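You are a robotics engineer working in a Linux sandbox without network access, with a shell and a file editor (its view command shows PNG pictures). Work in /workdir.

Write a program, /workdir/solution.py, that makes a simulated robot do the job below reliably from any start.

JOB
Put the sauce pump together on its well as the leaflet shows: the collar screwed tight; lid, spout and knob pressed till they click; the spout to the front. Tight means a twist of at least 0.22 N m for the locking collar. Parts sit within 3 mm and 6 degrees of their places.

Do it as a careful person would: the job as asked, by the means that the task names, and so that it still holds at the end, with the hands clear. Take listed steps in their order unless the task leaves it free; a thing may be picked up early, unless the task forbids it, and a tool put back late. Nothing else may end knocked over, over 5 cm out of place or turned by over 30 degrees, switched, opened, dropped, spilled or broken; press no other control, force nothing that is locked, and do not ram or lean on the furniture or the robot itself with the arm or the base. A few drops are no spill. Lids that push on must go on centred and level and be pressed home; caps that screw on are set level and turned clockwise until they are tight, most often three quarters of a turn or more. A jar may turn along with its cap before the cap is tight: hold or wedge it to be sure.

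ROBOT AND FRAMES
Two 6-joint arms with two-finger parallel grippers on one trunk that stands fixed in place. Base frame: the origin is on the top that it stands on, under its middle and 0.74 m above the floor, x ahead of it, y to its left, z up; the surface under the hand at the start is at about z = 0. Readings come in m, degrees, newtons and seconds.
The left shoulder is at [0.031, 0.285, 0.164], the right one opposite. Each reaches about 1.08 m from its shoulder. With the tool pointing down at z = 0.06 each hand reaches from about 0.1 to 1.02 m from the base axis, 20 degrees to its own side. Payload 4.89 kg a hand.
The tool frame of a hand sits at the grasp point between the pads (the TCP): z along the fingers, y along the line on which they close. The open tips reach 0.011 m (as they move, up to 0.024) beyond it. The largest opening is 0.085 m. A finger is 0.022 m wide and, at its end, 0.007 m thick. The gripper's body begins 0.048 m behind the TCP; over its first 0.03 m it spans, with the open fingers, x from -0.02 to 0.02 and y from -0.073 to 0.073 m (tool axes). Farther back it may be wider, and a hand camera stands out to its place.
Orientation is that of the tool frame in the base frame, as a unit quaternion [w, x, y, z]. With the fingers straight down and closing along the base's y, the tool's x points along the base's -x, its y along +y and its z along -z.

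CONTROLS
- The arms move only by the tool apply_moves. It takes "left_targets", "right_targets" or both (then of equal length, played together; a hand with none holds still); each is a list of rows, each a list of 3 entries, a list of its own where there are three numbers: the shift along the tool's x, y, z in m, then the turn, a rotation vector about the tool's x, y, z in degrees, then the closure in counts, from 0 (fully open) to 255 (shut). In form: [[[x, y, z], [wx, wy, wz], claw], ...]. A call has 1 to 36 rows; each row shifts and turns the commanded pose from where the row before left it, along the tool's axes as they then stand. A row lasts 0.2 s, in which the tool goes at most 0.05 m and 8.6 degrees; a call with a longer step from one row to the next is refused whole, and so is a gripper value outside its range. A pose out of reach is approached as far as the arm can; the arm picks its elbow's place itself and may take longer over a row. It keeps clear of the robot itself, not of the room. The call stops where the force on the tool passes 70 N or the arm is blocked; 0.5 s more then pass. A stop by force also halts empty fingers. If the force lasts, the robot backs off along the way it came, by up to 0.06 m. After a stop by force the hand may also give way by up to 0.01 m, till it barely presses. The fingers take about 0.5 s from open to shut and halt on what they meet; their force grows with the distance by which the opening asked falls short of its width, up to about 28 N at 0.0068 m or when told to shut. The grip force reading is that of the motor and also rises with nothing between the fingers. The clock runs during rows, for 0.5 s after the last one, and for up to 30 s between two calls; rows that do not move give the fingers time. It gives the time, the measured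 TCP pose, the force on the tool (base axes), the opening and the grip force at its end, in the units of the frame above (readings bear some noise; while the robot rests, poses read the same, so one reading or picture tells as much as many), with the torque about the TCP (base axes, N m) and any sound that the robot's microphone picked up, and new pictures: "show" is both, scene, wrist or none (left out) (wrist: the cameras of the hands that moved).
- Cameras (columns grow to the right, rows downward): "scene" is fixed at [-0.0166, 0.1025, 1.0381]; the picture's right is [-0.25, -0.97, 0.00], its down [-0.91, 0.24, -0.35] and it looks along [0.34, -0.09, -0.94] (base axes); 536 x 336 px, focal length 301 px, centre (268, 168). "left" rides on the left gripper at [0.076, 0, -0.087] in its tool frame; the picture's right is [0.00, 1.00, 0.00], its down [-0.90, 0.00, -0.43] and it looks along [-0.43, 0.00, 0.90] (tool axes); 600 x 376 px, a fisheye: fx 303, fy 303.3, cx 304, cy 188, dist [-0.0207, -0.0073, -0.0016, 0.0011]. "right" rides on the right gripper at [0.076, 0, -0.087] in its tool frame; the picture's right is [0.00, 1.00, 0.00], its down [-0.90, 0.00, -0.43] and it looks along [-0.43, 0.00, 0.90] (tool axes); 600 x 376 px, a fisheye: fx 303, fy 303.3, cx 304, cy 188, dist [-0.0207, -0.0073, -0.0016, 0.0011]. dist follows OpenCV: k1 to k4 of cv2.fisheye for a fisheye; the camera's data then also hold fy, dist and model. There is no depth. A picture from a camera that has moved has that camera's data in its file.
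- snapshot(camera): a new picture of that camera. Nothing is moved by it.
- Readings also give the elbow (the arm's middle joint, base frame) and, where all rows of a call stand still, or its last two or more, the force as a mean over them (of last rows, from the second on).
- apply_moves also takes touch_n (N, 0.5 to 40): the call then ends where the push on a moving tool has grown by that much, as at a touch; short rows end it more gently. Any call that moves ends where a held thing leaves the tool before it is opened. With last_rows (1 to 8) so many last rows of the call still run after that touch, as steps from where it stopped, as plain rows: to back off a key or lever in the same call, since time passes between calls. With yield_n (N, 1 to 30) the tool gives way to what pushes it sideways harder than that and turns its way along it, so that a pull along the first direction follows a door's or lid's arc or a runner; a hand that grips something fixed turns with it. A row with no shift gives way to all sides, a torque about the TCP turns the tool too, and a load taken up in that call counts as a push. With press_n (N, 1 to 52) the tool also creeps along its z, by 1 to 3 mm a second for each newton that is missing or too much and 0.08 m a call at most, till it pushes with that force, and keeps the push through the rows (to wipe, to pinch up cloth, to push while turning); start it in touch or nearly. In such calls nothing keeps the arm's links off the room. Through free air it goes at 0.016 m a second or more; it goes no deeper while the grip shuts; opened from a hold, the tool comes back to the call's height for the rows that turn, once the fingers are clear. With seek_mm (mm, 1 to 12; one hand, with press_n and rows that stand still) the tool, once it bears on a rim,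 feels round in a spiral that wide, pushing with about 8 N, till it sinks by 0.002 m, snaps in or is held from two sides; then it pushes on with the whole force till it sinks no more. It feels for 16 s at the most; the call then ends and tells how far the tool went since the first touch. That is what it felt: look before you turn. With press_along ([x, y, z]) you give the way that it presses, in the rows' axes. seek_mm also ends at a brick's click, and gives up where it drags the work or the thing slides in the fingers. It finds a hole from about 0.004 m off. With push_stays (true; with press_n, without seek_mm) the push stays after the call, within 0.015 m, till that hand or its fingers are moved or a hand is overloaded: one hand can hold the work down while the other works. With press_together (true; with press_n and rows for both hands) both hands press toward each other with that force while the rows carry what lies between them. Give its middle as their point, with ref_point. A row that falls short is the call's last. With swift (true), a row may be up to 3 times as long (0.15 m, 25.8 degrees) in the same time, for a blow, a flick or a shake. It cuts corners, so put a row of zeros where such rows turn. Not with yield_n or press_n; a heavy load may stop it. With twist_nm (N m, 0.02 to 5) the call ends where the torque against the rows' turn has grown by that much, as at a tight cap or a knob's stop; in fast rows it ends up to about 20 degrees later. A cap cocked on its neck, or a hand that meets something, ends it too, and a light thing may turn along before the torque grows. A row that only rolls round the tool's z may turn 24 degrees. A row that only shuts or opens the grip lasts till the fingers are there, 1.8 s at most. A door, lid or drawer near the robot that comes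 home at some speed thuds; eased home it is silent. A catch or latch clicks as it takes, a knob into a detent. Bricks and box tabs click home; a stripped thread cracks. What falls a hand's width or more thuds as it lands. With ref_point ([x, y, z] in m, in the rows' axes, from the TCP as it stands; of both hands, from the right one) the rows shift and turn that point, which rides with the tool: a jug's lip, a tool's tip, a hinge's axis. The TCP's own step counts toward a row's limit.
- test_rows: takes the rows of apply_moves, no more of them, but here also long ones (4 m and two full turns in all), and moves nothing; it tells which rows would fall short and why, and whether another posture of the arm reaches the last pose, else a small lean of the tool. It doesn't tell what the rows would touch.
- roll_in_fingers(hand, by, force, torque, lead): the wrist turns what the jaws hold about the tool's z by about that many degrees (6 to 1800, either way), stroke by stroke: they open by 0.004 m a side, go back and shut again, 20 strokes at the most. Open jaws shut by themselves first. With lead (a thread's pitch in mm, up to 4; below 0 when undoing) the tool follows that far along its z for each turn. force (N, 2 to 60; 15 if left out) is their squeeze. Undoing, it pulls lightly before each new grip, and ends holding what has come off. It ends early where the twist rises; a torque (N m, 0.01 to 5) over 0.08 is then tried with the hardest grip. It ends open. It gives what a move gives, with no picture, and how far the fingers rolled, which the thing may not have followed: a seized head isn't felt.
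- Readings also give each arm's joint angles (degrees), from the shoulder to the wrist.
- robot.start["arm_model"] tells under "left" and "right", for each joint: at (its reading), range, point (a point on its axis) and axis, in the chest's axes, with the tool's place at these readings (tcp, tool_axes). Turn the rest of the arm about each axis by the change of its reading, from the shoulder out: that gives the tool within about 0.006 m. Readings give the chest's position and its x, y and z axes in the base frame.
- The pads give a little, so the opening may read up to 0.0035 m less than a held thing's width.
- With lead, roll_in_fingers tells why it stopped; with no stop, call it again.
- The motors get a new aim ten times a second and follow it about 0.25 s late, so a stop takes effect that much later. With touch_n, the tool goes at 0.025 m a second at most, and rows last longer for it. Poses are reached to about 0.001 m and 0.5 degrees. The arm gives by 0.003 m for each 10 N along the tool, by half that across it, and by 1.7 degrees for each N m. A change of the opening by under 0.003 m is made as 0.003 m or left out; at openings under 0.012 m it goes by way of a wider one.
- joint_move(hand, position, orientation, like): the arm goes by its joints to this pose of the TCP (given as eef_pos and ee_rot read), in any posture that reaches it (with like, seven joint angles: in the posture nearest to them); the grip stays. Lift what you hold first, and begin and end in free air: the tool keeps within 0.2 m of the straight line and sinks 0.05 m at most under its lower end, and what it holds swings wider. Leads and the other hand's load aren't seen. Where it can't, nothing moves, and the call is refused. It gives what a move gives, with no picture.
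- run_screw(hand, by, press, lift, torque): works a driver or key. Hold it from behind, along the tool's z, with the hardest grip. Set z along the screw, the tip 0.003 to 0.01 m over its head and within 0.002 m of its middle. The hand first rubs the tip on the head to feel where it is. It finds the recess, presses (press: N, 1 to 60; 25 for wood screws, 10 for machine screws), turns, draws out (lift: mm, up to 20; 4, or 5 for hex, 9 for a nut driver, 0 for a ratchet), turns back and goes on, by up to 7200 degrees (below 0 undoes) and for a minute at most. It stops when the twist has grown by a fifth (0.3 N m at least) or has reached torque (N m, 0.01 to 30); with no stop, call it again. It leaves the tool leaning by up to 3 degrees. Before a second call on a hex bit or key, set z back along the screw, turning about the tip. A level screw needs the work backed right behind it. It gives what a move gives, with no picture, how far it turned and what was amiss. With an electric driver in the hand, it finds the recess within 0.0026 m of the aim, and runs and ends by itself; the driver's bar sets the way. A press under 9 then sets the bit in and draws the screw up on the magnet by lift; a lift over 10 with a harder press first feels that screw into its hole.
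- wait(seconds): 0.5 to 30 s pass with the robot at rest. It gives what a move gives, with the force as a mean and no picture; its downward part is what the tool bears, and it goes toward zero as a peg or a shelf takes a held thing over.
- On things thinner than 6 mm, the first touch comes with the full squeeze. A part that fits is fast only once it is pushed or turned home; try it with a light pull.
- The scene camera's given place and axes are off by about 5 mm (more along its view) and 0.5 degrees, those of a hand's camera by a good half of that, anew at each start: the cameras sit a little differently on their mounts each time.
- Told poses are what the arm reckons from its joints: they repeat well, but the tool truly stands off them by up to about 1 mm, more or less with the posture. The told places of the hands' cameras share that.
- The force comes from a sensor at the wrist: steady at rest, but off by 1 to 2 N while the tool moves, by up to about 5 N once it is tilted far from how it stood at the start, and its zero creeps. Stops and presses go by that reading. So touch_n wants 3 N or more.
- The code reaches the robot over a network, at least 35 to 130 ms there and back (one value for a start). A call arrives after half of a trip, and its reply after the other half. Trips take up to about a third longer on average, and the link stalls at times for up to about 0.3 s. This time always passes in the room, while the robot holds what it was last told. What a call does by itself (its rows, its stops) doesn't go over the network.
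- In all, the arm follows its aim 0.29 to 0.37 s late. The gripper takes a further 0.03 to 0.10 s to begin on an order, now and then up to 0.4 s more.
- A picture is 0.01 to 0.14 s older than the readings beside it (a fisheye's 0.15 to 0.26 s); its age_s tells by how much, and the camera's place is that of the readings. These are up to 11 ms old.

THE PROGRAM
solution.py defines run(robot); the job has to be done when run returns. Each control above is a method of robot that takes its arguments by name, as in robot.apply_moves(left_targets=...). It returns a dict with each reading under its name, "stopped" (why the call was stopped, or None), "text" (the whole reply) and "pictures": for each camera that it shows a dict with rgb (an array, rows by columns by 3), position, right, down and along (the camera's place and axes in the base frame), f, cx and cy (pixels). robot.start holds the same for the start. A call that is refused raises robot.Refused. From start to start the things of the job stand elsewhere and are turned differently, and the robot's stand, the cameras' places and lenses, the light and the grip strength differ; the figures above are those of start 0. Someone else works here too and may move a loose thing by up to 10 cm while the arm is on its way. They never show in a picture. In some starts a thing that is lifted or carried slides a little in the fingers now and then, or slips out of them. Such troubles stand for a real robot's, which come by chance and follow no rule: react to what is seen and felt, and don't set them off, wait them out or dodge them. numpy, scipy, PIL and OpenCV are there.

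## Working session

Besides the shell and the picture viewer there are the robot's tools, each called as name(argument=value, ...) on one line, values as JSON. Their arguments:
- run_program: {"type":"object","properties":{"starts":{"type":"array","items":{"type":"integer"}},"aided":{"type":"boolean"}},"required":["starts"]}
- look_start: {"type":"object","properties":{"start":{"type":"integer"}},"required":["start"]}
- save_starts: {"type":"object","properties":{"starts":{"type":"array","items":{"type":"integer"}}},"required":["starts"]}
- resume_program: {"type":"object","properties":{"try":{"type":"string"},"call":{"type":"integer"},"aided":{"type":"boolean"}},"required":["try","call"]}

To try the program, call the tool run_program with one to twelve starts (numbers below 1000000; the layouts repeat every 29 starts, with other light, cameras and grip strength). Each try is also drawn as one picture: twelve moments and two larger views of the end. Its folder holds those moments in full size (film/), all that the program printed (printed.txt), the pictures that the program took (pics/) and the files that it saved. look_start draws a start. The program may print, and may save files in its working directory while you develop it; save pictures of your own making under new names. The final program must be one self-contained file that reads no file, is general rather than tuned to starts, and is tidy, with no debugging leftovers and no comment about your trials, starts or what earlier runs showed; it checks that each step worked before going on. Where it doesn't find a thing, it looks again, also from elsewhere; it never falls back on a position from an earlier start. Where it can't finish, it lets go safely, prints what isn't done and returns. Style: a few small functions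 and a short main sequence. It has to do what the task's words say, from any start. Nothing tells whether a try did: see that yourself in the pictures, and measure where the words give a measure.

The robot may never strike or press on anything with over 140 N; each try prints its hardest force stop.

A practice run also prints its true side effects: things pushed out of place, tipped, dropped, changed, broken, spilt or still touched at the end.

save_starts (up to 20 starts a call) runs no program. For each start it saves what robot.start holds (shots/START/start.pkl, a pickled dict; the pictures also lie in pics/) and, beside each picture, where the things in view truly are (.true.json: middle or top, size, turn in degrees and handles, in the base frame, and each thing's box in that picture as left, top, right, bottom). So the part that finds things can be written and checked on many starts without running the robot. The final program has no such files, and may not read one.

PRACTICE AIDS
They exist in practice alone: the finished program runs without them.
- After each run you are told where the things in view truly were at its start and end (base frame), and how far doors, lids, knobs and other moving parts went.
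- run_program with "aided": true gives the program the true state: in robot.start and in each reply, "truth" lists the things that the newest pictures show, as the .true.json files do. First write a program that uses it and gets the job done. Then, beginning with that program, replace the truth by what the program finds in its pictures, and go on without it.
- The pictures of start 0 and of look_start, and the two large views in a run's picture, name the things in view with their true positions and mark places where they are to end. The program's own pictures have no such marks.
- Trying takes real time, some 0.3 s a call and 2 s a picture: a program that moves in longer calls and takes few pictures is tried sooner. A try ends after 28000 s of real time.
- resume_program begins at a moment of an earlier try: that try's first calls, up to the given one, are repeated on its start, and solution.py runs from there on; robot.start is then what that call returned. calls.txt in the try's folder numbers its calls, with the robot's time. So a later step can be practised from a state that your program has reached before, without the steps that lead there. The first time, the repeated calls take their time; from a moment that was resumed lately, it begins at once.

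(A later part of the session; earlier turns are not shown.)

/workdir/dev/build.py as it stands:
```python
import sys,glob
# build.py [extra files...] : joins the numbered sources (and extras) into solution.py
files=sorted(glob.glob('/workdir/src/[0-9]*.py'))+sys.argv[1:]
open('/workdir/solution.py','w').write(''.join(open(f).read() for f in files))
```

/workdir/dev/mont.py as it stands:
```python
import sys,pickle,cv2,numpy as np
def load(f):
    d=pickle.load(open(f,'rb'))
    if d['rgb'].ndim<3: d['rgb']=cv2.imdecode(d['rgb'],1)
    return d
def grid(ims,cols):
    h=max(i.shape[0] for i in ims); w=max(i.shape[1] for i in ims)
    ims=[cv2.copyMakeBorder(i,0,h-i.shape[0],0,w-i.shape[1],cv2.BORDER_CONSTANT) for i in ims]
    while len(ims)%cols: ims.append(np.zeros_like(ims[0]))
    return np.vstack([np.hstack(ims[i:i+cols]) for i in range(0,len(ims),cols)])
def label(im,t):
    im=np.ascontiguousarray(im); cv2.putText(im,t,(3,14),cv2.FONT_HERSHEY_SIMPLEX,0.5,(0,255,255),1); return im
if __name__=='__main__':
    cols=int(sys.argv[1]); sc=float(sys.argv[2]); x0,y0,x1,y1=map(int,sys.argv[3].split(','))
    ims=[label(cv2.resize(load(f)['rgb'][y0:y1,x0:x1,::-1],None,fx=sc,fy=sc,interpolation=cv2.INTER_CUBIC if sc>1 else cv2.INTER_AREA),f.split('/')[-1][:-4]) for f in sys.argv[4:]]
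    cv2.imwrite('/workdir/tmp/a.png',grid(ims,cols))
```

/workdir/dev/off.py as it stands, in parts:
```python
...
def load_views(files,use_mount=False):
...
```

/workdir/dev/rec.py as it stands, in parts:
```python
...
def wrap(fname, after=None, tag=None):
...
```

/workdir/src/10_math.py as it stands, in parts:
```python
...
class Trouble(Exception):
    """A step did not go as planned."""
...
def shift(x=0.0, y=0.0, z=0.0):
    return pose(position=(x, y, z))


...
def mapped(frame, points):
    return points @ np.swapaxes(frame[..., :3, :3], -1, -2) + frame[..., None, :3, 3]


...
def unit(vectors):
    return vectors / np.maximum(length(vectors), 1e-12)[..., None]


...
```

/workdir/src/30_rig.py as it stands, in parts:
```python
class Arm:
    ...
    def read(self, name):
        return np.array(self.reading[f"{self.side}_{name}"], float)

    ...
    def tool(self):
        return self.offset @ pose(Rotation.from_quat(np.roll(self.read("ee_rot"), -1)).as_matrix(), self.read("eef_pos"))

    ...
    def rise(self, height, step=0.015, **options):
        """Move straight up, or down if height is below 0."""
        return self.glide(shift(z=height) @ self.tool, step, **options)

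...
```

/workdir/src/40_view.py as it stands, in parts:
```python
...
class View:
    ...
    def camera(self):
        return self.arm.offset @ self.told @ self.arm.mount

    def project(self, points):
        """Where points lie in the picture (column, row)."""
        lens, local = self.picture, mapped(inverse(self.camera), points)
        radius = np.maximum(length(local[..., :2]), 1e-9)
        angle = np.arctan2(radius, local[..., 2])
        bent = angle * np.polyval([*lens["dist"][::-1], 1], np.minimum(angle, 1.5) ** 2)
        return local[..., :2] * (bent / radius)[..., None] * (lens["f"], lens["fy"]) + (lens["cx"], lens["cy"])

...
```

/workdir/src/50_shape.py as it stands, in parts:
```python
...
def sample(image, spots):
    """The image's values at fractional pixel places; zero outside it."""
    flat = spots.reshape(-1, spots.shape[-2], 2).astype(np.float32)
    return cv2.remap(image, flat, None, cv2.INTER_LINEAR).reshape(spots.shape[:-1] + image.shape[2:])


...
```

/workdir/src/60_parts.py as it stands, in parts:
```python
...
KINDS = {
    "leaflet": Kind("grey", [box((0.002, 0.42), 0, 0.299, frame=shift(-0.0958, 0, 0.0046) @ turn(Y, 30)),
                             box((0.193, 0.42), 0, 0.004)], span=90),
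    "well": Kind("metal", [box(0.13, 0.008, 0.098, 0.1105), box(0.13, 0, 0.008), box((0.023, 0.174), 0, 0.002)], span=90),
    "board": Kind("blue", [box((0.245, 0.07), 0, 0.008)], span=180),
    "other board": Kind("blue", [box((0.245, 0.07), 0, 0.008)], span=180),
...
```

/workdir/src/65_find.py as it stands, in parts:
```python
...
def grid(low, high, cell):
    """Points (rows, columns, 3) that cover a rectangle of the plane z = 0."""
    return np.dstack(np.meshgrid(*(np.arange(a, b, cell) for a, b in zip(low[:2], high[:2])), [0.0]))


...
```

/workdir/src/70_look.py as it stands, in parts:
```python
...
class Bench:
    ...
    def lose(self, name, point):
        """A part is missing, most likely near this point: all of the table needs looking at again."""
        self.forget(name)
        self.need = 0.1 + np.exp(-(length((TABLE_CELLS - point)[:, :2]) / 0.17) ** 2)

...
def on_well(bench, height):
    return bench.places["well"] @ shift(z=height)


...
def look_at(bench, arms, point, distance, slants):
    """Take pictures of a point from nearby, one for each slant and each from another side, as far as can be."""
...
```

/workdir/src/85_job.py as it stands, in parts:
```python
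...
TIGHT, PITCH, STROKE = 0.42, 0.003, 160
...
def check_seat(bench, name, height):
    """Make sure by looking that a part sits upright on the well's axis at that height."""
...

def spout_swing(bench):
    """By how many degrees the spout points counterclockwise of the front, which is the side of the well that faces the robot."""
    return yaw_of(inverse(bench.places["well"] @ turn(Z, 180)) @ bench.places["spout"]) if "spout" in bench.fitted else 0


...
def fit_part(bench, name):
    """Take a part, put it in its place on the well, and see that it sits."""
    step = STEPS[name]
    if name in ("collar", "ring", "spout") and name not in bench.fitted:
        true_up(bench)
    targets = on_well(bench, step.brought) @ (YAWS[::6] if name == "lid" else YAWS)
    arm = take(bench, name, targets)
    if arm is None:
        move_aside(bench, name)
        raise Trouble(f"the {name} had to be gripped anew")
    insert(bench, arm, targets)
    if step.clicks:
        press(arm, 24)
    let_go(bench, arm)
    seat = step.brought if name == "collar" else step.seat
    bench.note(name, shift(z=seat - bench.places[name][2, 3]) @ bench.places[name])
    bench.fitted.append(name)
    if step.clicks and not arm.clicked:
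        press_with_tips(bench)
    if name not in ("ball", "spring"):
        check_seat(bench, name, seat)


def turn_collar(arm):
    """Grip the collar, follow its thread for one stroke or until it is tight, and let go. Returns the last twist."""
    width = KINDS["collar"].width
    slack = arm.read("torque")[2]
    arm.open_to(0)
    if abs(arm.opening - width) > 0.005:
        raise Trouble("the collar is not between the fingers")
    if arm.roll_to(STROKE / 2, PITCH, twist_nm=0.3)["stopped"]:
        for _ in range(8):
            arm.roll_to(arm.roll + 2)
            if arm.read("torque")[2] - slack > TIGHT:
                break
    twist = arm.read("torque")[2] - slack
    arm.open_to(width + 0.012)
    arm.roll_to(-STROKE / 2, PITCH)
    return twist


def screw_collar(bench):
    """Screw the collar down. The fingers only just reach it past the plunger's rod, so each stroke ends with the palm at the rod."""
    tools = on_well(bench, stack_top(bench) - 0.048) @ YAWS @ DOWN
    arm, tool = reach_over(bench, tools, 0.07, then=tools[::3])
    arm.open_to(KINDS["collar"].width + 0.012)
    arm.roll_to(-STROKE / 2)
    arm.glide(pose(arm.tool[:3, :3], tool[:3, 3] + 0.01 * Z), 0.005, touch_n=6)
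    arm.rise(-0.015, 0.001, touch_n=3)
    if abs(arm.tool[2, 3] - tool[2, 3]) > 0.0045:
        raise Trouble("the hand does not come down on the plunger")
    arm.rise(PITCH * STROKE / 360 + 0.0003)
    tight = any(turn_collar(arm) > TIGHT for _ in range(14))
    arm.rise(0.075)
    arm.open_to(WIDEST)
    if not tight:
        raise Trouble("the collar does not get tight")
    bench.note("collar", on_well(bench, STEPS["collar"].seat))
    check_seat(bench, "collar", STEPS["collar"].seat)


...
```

```bash
cd /workdir; awk '/> screw_collar/,/STATE screwed/' runs/035_start18/log.txt | grep "  #" | cut -c7-150 | head -70
```

```text
  #210 l {'left_': 10} c 0 tcp [138.9 220.9 356.3] F [ 0.7 -0.1 -0.5] Tz 0.01 o 85.0 q6 -9.1 | 
  #211 r {'right': 13} c 0 tcp [308.5  50.2 225.9] F [0.3 0.3 0.3] Tz 0.01 o 85.0 q6 -117.2 | 
  #212 r {'right': 3} c 0 tcp [308.3  50.4 225.3] F [0.  0.8 0.3] Tz 0.01 o 85.0 q6 -118.0 | 
  #213 r {'right': 3} c 64 tcp [308.3  50.4 225.3] F [0.1 0.5 0.4] Tz 0.01 o 63.9 q6 -118.0 | 
  #214 r {'right': 5} c 64 tcp [308.2  50.3 225.2] F [-0.2  0.3  0.5] Tz 0.01 o 63.9 q6 -79.8 | 
  #215 r {'right': 14, 'touch': 6} c 64 tcp [308.4  50.5 165.1] F [-0.1  0.7  0.6] Tz 0.02 o 63.9 q6 -79.9 | 
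  #216 r {'right': 18, 'touch': 3} c 64 tcp [308.5  50.5 156.4] F [-0.5  0.9  1.4] Tz 0.02 o 63.9 q6 -79.9 | stopped in row 13 (right hand): the
  #217 r {'right': 3} c 64 tcp [308.6  50.8 157.5] F [0.3 0.8 0.6] Tz 0.02 o 63.9 q6 -79.9 | 
  #218 r {'right': 3} c 255 tcp [308.2  50.5 158. ] F [-0.3  0.6  0.5] Tz 0.0 o 52.9 q6 -79.9 | 
  #219 r {'right': 22, 'twist': 0.3} c 255 tcp [308.9  49.4 156.7] F [ 4.2 -4.   3.5] Tz 0.05 o 52.9 q6 80.3 | 
  #220 r {'right': 3} c 64 tcp [308.9  49.3 156.7] F [-0.5  1.3  0.7] Tz 0.01 o 63.9 q6 80.4 | 
  #221 r {'right': 23} c 64 tcp [307.7  50.6 158.1] F [-0.2  0.7  0.8] Tz 0.0 o 63.9 q6 -79.9 | 
  #222 r {'right': 3} c 255 tcp [307.7  50.7 158.4] F [-0.1  0.8  0.7] Tz 0.02 o 52.0 q6 -79.9 | 
  #223 r {'right': 22, 'twist': 0.3} c 255 tcp [308.9  49.4 157. ] F [ 5.  -2.3  2.9] Tz 0.03 o 51.7 q6 80.1 | 
  #224 r {'right': 3} c 64 tcp [309.   49.4 156.9] F [-0.4  0.9  0.7] Tz 0.0 o 63.9 q6 80.2 | 
  #225 r {'right': 23} c 64 tcp [307.6  50.4 158.3] F [0.2 0.8 0.5] Tz 0.02 o 63.9 q6 -80.2 | 
  #226 r {'right': 3} c 255 tcp [307.7  50.5 158.6] F [0.1 0.7 0.6] Tz 0.01 o 52.4 q6 -80.2 | 
  #227 r {'right': 23, 'twist': 0.3} c 255 tcp [309.2  49.  157.1] F [ 5.5 -2.6  3.4] Tz 0.03 o 52.4 q6 80.2 | 
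  #228 r {'right': 3} c 64 tcp [309.2  49.  157.1] F [0.3 0.8 0.3] Tz 0.0 o 63.6 q6 80.3 | 
  #229 r {'right': 23} c 64 tcp [307.9  50.3 158.4] F [0.  0.7 0. ] Tz 0.01 o 63.6 q6 -80.2 | 
  #230 r {'right': 3} c 255 tcp [307.9  50.4 158.8] F [-0.5  0.5  0.4] Tz 0.01 o 52.9 q6 -80.2 | 
  #231 r {'right': 23, 'twist': 0.3} c 255 tcp [308.8  49.4 157.3] F [ 5.4 -2.7  3.6] Tz 0.03 o 52.9 q6 80.1 | 
  #232 r {'right': 3} c 64 tcp [308.8  49.4 157.3] F [-0.7  1.   0.8] Tz 0.01 o 63.9 q6 80.1 | 
  #233 r {'right': 23} c 64 tcp [307.8  50.5 158.5] F [-0.1  0.7  0.3] Tz -0.01 o 63.9 q6 -80.0 | 
  #234 r {'right': 3} c 255 tcp [307.9  50.6 158.8] F [-0.4  1.   0.4] Tz 0.01 o 51.7 q6 -80.0 | 
  #235 r {'right': 23, 'twist': 0.3} c 255 tcp [309.2  49.2 157.3] F [ 4.4 -2.4  3.3] Tz 0.04 o 51.7 q6 79.8 | 
  #236 r {'right': 3} c 64 tcp [309.2  49.2 157.3] F [-0.3  1.1  0.2] Tz 0.0 o 63.6 q6 79.9 | 
  #237 r {'right': 22} c 64 tcp [307.8  50.4 158.4] F [-0.3  0.5  0.1] Tz 0.0 o 63.6 q6 -80.3 | 
  #238 r {'right': 3} c 255 tcp [307.9  50.5 158.7] F [-0.1  0.6  0.3] Tz 0.0 o 52.9 q6 -80.2 | 
  #239 r {'right': 23, 'twist': 0.3} c 255 tcp [309.2  49.2 157.4] F [ 4.4 -3.5  2.8] Tz 0.03 o 52.9 q6 80.5 | 
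  #240 r {'right': 3} c 64 tcp [309.2  49.2 157.4] F [0.  0.9 0.1] Tz 0.0 o 63.6 q6 80.5 | 
  #241 r {'right': 23} c 64 tcp [307.6  50.3 158.1] F [-0.5  0.3  0. ] Tz 0.01 o 63.6 q6 -80.2 | 
  #242 r {'right': 3} c 255 tcp [307.7  50.4 158.4] F [-0.4  0.4 -0.1] Tz 0.01 o 52.9 q6 -80.2 | 
  #243 r {'right': 23, 'twist': 0.3} c 255 tcp [308.1  49.7 157.1] F [-3.8  1.2 -0.1] Tz -0.15 o 52.9 q6 45.9 | stopped in row 19 (right hand): 
  #244 r {'right': 3} c 255 tcp [308.1  49.8 157.1] F [-3.8 -0.6  0.8] Tz 0.21 o 52.9 q6 46.5 | 
  #245 r {'right': 3} c 255 tcp [308.1  49.8 157.1] F [-4.2 -0.3  1.5] Tz 0.27 o 52.9 q6 48.1 | 
  #246 r {'right': 3} c 255 tcp [308.2  49.7 157.2] F [-3.9 -0.5  1.6] Tz 0.35 o 52.9 q6 50.1 | 
  #247 r {'right': 3} c 255 tcp [308.9  49.7 157.1] F [-2.4 -0.7  1.5] Tz 0.35 o 52.9 q6 52.0 | 
  #248 r {'right': 3} c 255 tcp [308.9  49.7 157.2] F [-0.1  0.4  0.8] Tz 0.38 o 52.9 q6 54.0 | 
  #249 r {'right': 3} c 255 tcp [308.9  49.7 157.2] F [-0.2  0.   0.3] Tz 0.36 o 52.9 q6 56.0 | 
  #250 r {'right': 3} c 255 tcp [308.8  49.7 157.2] F [0.  0.3 0.9] Tz 0.3 o 52.4 q6 58.1 | 
  #251 r {'right': 3} c 255 tcp [308.8  49.7 157.3] F [-0.1 -0.1  0.6] Tz 0.27 o 52.4 q6 60.2 | 
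  #252 r {'right': 3} c 64 tcp [308.8  49.7 157.2] F [0.1 0.4 0.1] Tz 0.0 o 63.9 q6 60.7 | 
  #253 r {'right': 20} c 64 tcp [308.7  50.  159. ] F [0.1 0.8 0.1] Tz 0.0 o 63.9 q6 -80.1 | 
  #254 r {'right': 3} c 255 tcp [308.5  49.7 159.2] F [-3.7 -1.   1.3] Tz 0.0 o 52.0 q6 -80.3 | 
  #255 r {'right': 23, 'twist': 0.3} c 255 tcp [308.4  49.8 159.3] F [-1.   0.7  0.5] Tz -0.26 o 51.7 q6 -79.2 | stopped in row 2 (right hand): 
  #256 r {'right': 3} c 255 tcp [308.4  49.8 159.3] F [ 0.2 -0.1  0.6] Tz 0.51 o 51.7 q6 -79.2 | 
  #257 r {'right': 3} c 64 tcp [308.4  49.8 159.3] F [0.3 0.6 0.3] Tz -0.01 o 63.6 q6 -78.1 | 
  #258 r {'right': 3} c 64 tcp [308.4  49.8 159.2] F [0.1 0.7 0.2] Tz 0.0 o 63.6 q6 -79.7 | 
  #259 r {'right': 8} c 64 tcp [308.2  49.5 234. ] F [-0.3  0.4  0.2] Tz -0.01 o 63.6 q6 -79.6 | 
  #260 r {'right': 3} c 0 tcp [308.2  49.5 234. ] F [0.  0.3 0.4] Tz 0.0 o 85.0 q6 -79.6 | 
  #261 r {'right': 9} c 0 tcp [329.8  28.9 221.4] F [-0.7 -0.2 -0.5] Tz -0.08 o 85.0 q6 -113.1 | 
  #263 l {'left_': 10} c 0 tcp [286.4  71.5 220.9] F [-0.3 -3.2 -1. ] Tz 0.25 o 85.0 q6 -8.9 | 
```

```bash
cd /workdir; python3 - <<'E'
s=open('src/85_job.py').read()
s=s.replace('''def turn_collar(arm):
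    """Grip the collar, follow its thread for one stroke or until it is tight, and let go. Returns the last twist."""
    width = KINDS["collar"].width
    slack''','''def turn_collar(arm, height):
    """Grip the collar from that height, follow its thread for one stroke or until it is tight, and let go. Returns the last twist."""
    width = KINDS["collar"].width
    arm.rise(height - arm.tool[2, 3])
    slack''')
s=s.replace('''    arm.rise(PITCH * STROKE / 360 + 0.0003)
    tight = any(turn_collar(arm) > TIGHT for _ in range(14))
''','''    height = arm.tool[2, 3] + PITCH * STROKE / 360
    tight = any(turn_collar(arm, height) > TIGHT for _ in range(14))
''')
s=s.replace('''def spout_swing(bench):''','''def check_ball(bench):
    """Make sure that the ball glints at the bottom of the barrel, where there was a black hole."""
    patch = mapped(on_well(bench, 0.053), grid((-0.0024, -0.0024), (0.0025, 0.0025), 0.0004).reshape(-1, 3))
    for view in look_at(bench, bench.arms, on_well(bench, 0.1)[:3, 3], 0.2, (0,)):
        sees_bottom = unit(view.camera[:3, 3] - patch[0])[2] > 0.995
        if sees_bottom and sample(view.picture["rgb"], view.project(patch)).mean(-1).std() < 7:
            bench.lose("ball", patch[0])
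            raise Trouble("the ball is not in the barrel")


def spout_swing(bench):''')
s=s.replace('''    if name not in ("ball", "spring"):
        check_seat(bench, name, seat)
''','''    if name == "ball":
        check_ball(bench)
    elif name != "spring":
        check_seat(bench, name, seat)
''')
s=s.replace('''"""Take a part, put it in its place on the well, and see that it sits."""''','''"""Take a part, put it in its place on the well, and see that it sits. The spring shows that by bearing the plunger."""''')
open('src/85_job.py','w').write(s)
E
cat >> dev/rec.py <<'E'
wrap("check_ball", tag=lambda b: "peek_ball")
E
cd dev; cat > t49.py <<'E'
exec(open('/workdir/dev/off.py').read())
for f in sorted(glob.glob(sys.argv[1])):
    v=load_views([f],True)[0]; W=v.d['places']['well']
    patch=mapped(W@shift(z=0.053), grid((-0.0024, -0.0024), (0.0025, 0.0025), 0.0004).reshape(-1, 3))
    print(f[14:],round(unit(v.camera[:3, 3] - patch[0])[2],4), sample(v.picture["rgb"], v.project(patch)).mean(-1).std().round(1))
E
python3 t49.py '/workdir/runs/035*/v*peek_ba*'; cd ..; python3 dev/build.py dev/rec.py; cat dev/sum.py
```

```text
035_start10/v055_peek_barrel.pkl 0.9999 1.8
035_start10/v061_peek_ball.pkl 0.9996 27.9
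035_start15/v033_peek_barrel.pkl 1.0 1.3
035_start15/v039_peek_ball.pkl 0.9997 23.4
035_start16/v036_peek_barrel.pkl 0.9999 1.4
035_start16/v042_peek_ball.pkl 0.9998 25.5
035_start17/v033_peek_barrel.pkl 0.9997 1.4
035_start17/v039_peek_ball.pkl 0.9997 24.4
035_start18/v033_peek_barrel.pkl 0.9999 7.5
035_start18/v039_peek_ball.pkl 0.9999 41.6
035_start4/v038_peek_barrel.pkl 1.0 1.9
035_start4/v044_peek_ball.pkl 0.9999 26.7
import sys,glob,re
for d in sorted(glob.glob(f'/workdir/runs/{sys.argv[1]}_*'),key=lambda d:int(d.split('start')[1])):
    L=open(d+'/log.txt').read().split('\n'); n='0'; out=[]
    for l in L:
        m=re.match(r'\s*\d+\s+#(\d+)',l)
        if m:
            n=m.group(1)
            if 'seek_' in l: out.append(f'seek#{n}')
            if 'thud' in l: out.append(f'thud#{n}')
            if 'crack' in l: out.append(f'CRACK#{n}')
            if 'stopped' in l and 'as much as was asked' not in l and 'torque grew' not in l and 'seek_' not in l: out.append(f'STOP#{n}:'+l.split('|')[1][:90])
        elif 'TROUBLE' in l: out.append(f'T#{n}:'+l.split(None,3)[3])
        elif 'STATE' in l: out.append(l.split()[2][:4]+':'+l.split()[4])
        elif 'press_with_tips' in l: out.append('tips')
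    print(d.split('/')[-1],L[-2].split()[0]+'s',' '.join(out))
```

```bash
cd /workdir; sed -i 's/mean(-1).std() < 7/mean(-1).std() < 10/' src/85_job.py; python3 dev/build.py dev/rec.py
```

```text
(no output)
```

run_program(starts=[72,74,61,63,77,79,80,81], aided=true)

```text
start 72: the program ran to its end; ended at 1023 s after 443 calls; force stops 0; side effects: none; picture: runs/037_start72/film.png
truly, at the start (base frame, m): pump barrel middle [0.084, 0.206, 0.048], turned 106.0 degrees; valve ball middle [0.162, 0.088, 0.008], turned -4.0 degrees; pump spring middle [0.432, 0.194, 0.025], turned -151.0 degrees; pump plunger middle [0.356, 0.358, 0.061], turned -97.0 degrees; portion ring middle [0.45, -0.008, 0.008], turned -2.0 degrees; well lid middle [0.392, -0.184, 0.017], turned 75.0 degrees; locking collar middle [0.254, -0.072, 0.018], turned 140.0 degrees; spout head middle [0.385, -0.376, 0.01], turned 131.0 degrees; pump knob middle [0.07, -0.085, 0.013], turned -25.0 degrees; drying board middle [0.344, 0.269, 0.012], turned -97.0 degrees; leaflet middle [0.602, -0.03, 0.133], turned -86.0 degrees
truly, at the end (base frame, m): pump plunger middle [0.308, 0.049, 0.151], turned 7.0 degrees; portion ring middle [0.308, 0.05, 0.147], turned 2.0 degrees; well lid middle [0.308, 0.05, 0.109], turned 89.0 degrees; locking collar middle [0.308, 0.05, 0.127], turned 128.0 degrees; spout head middle [0.266, 0.049, 0.209], turned -90.0 degrees; pump knob middle [0.308, 0.049, 0.235], turned 167.0 degrees; leaflet middle [0.602, -0.03, 0.133], turned -86.0 degrees; drying board middle [0.253, -0.21, 0.011], turned -90.0 degrees; drying board middle [0.344, 0.269, 0.012], turned -97.0 degrees
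T#332 there is no way to bring the spout to its place
The pump is put together.

start 74: the program ran to its end; ended at 1174 s after 502 calls; force stops 0; side effects: none; picture: runs/037_start74/film.png
truly, at the start (base frame, m): pump barrel middle [0.006, -0.084, 0.048], turned 180.0 degrees; valve ball middle [0.286, 0.102, 0.008], turned 169.0 degrees; pump spring middle [0.28, -0.065, 0.025], turned 94.0 degrees; pump plunger middle [0.188, 0.134, 0.061], turned -92.0 degrees; portion ring middle [0.062, -0.24, 0.008], turned -93.0 degrees; well lid middle [0.34, -0.415, 0.017], turned 171.0 degrees; locking collar middle [0.118, -0.239, 0.013], turned 93.0 degrees; spout head middle [0.322, -0.602, 0.01], turned -172.0 degrees; pump knob middle [0.139, -0.685, 0.013], turned 37.0 degrees; leaflet middle [0.548, -0.252, 0.133], turned -90.0 degrees; drying board middle [0.185, 0.044, 0.012], turned -92.0 degrees; drying board middle [0.203, -0.46, 0.011], turned -90.0 degrees
truly, at the end (base frame, m): pump plunger middle [0.259, -0.201, 0.151], turned -148.0 degrees; portion ring middle [0.259, -0.2, 0.147], turned -98.0 degrees; well lid middle [0.259, -0.2, 0.109], turned 180.0 degrees; locking collar middle [0.259, -0.2, 0.127], turned 100.0 degrees; spout head middle [0.216, -0.201, 0.209], turned -89.0 degrees; pump knob middle [0.259, -0.2, 0.235], turned 63.0 degrees; leaflet middle [0.548, -0.252, 0.133], turned -90.0 degrees; drying board middle [0.203, -0.46, 0.011], turned -90.0 degrees; drying board middle [0.185, 0.044, 0.012], turned -92.0 degrees
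tips
tips
T#383 the spout is not on the pump
T#443 the knob is not in the right hand
The pump is put together.

start 61: the program ran to its end; ended at 1032 s after 434 calls; force stops 0; side effects: none; picture: runs/037_start61/film.png
truly, at the start (base frame, m): pump barrel middle [0.143, 0.597, 0.048], turned 98.0 degrees; valve ball middle [0.259, 0.665, 0.008], turned -178.0 degrees; pump spring middle [0.337, 0.368, 0.025], turned -159.0 degrees; pump plunger middle [0.231, 0.502, 0.061], turned -110.0 degrees; portion ring middle [0.176, -0.032, 0.008], turned -15.0 degrees; well lid middle [0.397, 0.048, 0.017], turned -90.0 degrees; locking collar middle [0.381, -0.084, 0.013], turned -146.0 degrees; spout head middle [0.105, -0.155, 0.01], turned 104.0 degrees; pump knob middle [0.416, 0.15, 0.013], turned -171.0 degrees; leaflet middle [0.605, 0.29, 0.133], turned -90.0 degrees; drying board middle [0.253, -0.01, 0.011], turned -90.0 degrees
truly, at the end (base frame, m): pump plunger middle [0.308, 0.25, 0.151], turned -133.0 degrees; portion ring middle [0.307, 0.25, 0.147], turned -15.0 degrees; well lid middle [0.307, 0.25, 0.109], turned -90.0 degrees; locking collar middle [0.307, 0.25, 0.127], turned -125.0 degrees; spout head middle [0.265, 0.25, 0.209], turned -89.0 degrees; pump knob middle [0.308, 0.25, 0.235], turned 175.0 degrees; leaflet middle [0.609, 0.288, 0.133], turned -89.0 degrees; drying board middle [0.2, 0.417, 0.012], turned -110.0 degrees; drying board middle [0.253, -0.01, 0.011], turned -90.0 degrees
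T#44 the hand met something on its way to the lid
tips
The pump is put together.

start 63: the program ran to its end; ended at 935 s after 395 calls; force stops 0; side effects: none; picture: runs/037_start63/film.png
truly, at the start (base frame, m): pump barrel middle [0.364, 0.011, 0.048], turned -156.0 degrees; valve ball middle [0.386, 0.102, 0.008], turned -84.0 degrees; pump spring middle [0.143, 0.269, 0.025], turned -164.0 degrees; pump plunger middle [0.318, 0.413, 0.061], turned -115.0 degrees; portion ring middle [0.292, -0.091, 0.008], turned 74.0 degrees; well lid middle [0.356, -0.29, 0.017], turned 160.0 degrees; locking collar middle [0.335, 0.164, 0.013], turned -3.0 degrees; spout head middle [0.083, -0.205, 0.01], turned 138.0 degrees; pump knob middle [0.091, 0.015, 0.013], turned 21.0 degrees; leaflet middle [0.542, 0.072, 0.133], turned -96.0 degrees
truly, at the end (base frame, m): pump plunger middle [0.258, 0.05, 0.151], turned -36.0 degrees; portion ring middle [0.258, 0.05, 0.147], turned 90.0 degrees; well lid middle [0.258, 0.05, 0.109], turned -180.0 degrees; locking collar middle [0.258, 0.05, 0.127], turned -32.0 degrees; spout head middle [0.215, 0.049, 0.209], turned -88.0 degrees; pump knob middle [0.258, 0.05, 0.235], turned 7.0 degrees; leaflet middle [0.542, 0.072, 0.133], turned -96.0 degrees; drying board middle [0.203, -0.21, 0.011], turned -90.0 degrees; drying board middle [0.281, 0.332, 0.012], turned -115.0 degrees
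The pump is put together.

start 77: the program ran to its end; ended at 973 s after 399 calls; force stops 0; side effects: none; picture: runs/037_start77/film.png
truly, at the start (base frame, m): pump barrel middle [0.126, 0.046, 0.048], turned -16.0 degrees; valve ball middle [0.203, -0.049, 0.008], turned -159.0 degrees; pump spring middle [0.444, 0.167, 0.025], turned -46.0 degrees; pump plunger middle [0.214, 0.321, 0.061], turned -118.0 degrees; portion ring middle [0.053, -0.147, 0.008], turned 18.0 degrees; well lid middle [0.468, -0.179, 0.017], turned 91.0 degrees; locking collar middle [0.433, 0.003, 0.013], turned 32.0 degrees; spout head middle [0.362, -0.336, 0.01], turned -58.0 degrees; pump knob middle [0.187, -0.209, 0.019], turned 76.0 degrees; leaflet middle [0.61, 0.134, 0.133], turned -92.0 degrees; drying board middle [0.253, -0.21, 0.011], turned -90.0 degrees
truly, at the end (base frame, m): pump plunger middle [0.308, 0.051, 0.151], turned -76.0 degrees; portion ring middle [0.308, 0.05, 0.147], turned 1.0 degrees; well lid middle [0.308, 0.05, 0.109], turned 90.0 degrees; locking collar middle [0.308, 0.05, 0.127], turned 31.0 degrees; spout head middle [0.265, 0.051, 0.209], turned -90.0 degrees; pump knob middle [0.308, 0.051, 0.235], turned 63.0 degrees; drying board middle [0.253, -0.21, 0.011], turned -90.0 degrees; leaflet middle [0.61, 0.134, 0.133], turned -92.0 degrees; drying board middle [0.173, 0.242, 0.012], turned -118.0 degrees
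The pump is put together.

start 79: the program ran to its end; ended at 1075 s after 447 calls; force stops 0; side effects: none; picture: runs/037_start79/film.png
truly, at the start (base frame, m): pump barrel middle [0.333, 0.165, 0.048], turned -57.0 degrees; valve ball middle [0.449, -0.008, 0.008], turned 97.0 degrees; pump spring middle [0.442, 0.173, 0.025], turned 106.0 degrees; pump plunger middle [0.191, 0.324, 0.061], turned -105.0 degrees; portion ring middle [0.294, -0.168, 0.013], turned -102.0 degrees; well lid middle [0.407, -0.255, 0.017], turned -77.0 degrees; locking collar middle [0.113, -0.242, 0.013], turned -114.0 degrees; spout head middle [0.303, -0.451, 0.01], turned 136.0 degrees; pump knob middle [0.189, -0.09, 0.013], turned -167.0 degrees; leaflet middle [0.608, 0.0, 0.133], turned -87.0 degrees; drying board middle [0.253, -0.26, 0.011], turned -90.0 degrees
truly, at the end (base frame, m): pump plunger middle [0.307, 0.0, 0.151], turned -96.0 degrees; portion ring middle [0.307, 0.0, 0.147], turned -120.0 degrees; well lid middle [0.308, 0.0, 0.109], turned 0.0 degrees; locking collar middle [0.308, 0.0, 0.127], turned -102.0 degrees; spout head middle [0.264, 0.0, 0.209], turned -90.0 degrees; pump knob middle [0.307, 0.0, 0.235], turned 175.0 degrees; leaflet middle [0.608, 0.0, 0.133], turned -87.0 degrees; drying board middle [0.168, 0.237, 0.012], turned -105.0 degrees; drying board middle [0.253, -0.26, 0.011], turned -90.0 degrees
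T#338 the spout is not in the right hand
The pump is put together.

start 80: the program ran to its end; ended at 968 s after 403 calls; force stops 0; side effects: none; picture: runs/037_start80/film.png
truly, at the start (base frame, m): pump barrel middle [0.373, 0.323, 0.048], turned 64.0 degrees; valve ball middle [0.32, 0.457, 0.008], turned -102.0 degrees; pump spring middle [0.108, 0.266, 0.025], turned 15.0 degrees; pump plunger middle [0.287, 0.392, 0.061], turned -97.0 degrees; portion ring middle [0.137, 0.019, 0.008], turned -136.0 degrees; well lid middle [0.401, -0.112, 0.017], turned 6.0 degrees; locking collar middle [0.166, -0.066, 0.013], turned -57.0 degrees; spout head middle [0.312, -0.335, 0.01], turned 62.0 degrees; pump knob middle [0.442, -0.286, 0.013], turned 63.0 degrees; leaflet middle [0.609, 0.082, 0.133], turned -88.0 degrees; drying board middle [0.276, 0.303, 0.012], turned -97.0 degrees; drying board middle [0.253, -0.21, 0.011], turned -90.0 degrees
truly, at the end (base frame, m): pump plunger middle [0.307, 0.05, 0.151], turned 81.0 degrees; portion ring middle [0.308, 0.05, 0.147], turned -120.0 degrees; well lid middle [0.308, 0.05, 0.109], turned 0.0 degrees; locking collar middle [0.308, 0.05, 0.127], turned -66.0 degrees; spout head middle [0.264, 0.05, 0.209], turned -90.0 degrees; pump knob middle [0.307, 0.05, 0.235], turned 123.0 degrees; leaflet middle [0.609, 0.082, 0.133], turned -88.0 degrees; drying board middle [0.276, 0.303, 0.012], turned -97.0 degrees; drying board middle [0.253, -0.21, 0.011], turned -90.0 degrees
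The pump is put together.

start 81: the program ran to its end; ended at 974 s after 408 calls; force stops 0; side effects: none; picture: runs/037_start81/film.png
truly, at the start (base frame, m): pump barrel middle [0.182, -0.213, 0.048], turned 106.0 degrees; valve ball middle [0.394, -0.018, 0.016], turned -47.0 degrees; pump spring middle [0.358, 0.238, 0.025], turned -157.0 degrees; pump plunger middle [0.372, 0.142, 0.061], turned -90.0 degrees; portion ring middle [0.326, -0.433, 0.008], turned 144.0 degrees; well lid middle [0.375, -0.288, 0.017], turned 93.0 degrees; locking collar middle [0.428, -0.453, 0.013], turned 140.0 degrees; spout head middle [0.156, -0.592, 0.01], turned 92.0 degrees; pump knob middle [0.264, -0.015, 0.013], turned 14.0 degrees; leaflet middle [0.573, -0.186, 0.133], turned -90.0 degrees; drying board middle [0.371, 0.052, 0.012], turned -90.0 degrees
truly, at the end (base frame, m): pump plunger middle [0.309, -0.15, 0.151], turned -69.0 degrees; portion ring middle [0.309, -0.15, 0.147], turned 161.0 degrees; well lid middle [0.308, -0.15, 0.109], turned 90.0 degrees; locking collar middle [0.308, -0.15, 0.127], turned 178.0 degrees; spout head middle [0.266, -0.15, 0.209], turned -90.0 degrees; pump knob middle [0.308, -0.15, 0.235], turned 15.0 degrees; leaflet middle [0.573, -0.186, 0.133], turned -90.0 degrees; drying board middle [0.371, 0.052, 0.012], turned -90.0 degrees; drying board middle [0.253, -0.41, 0.011], turned -90.0 degrees
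The pump is put together.
```

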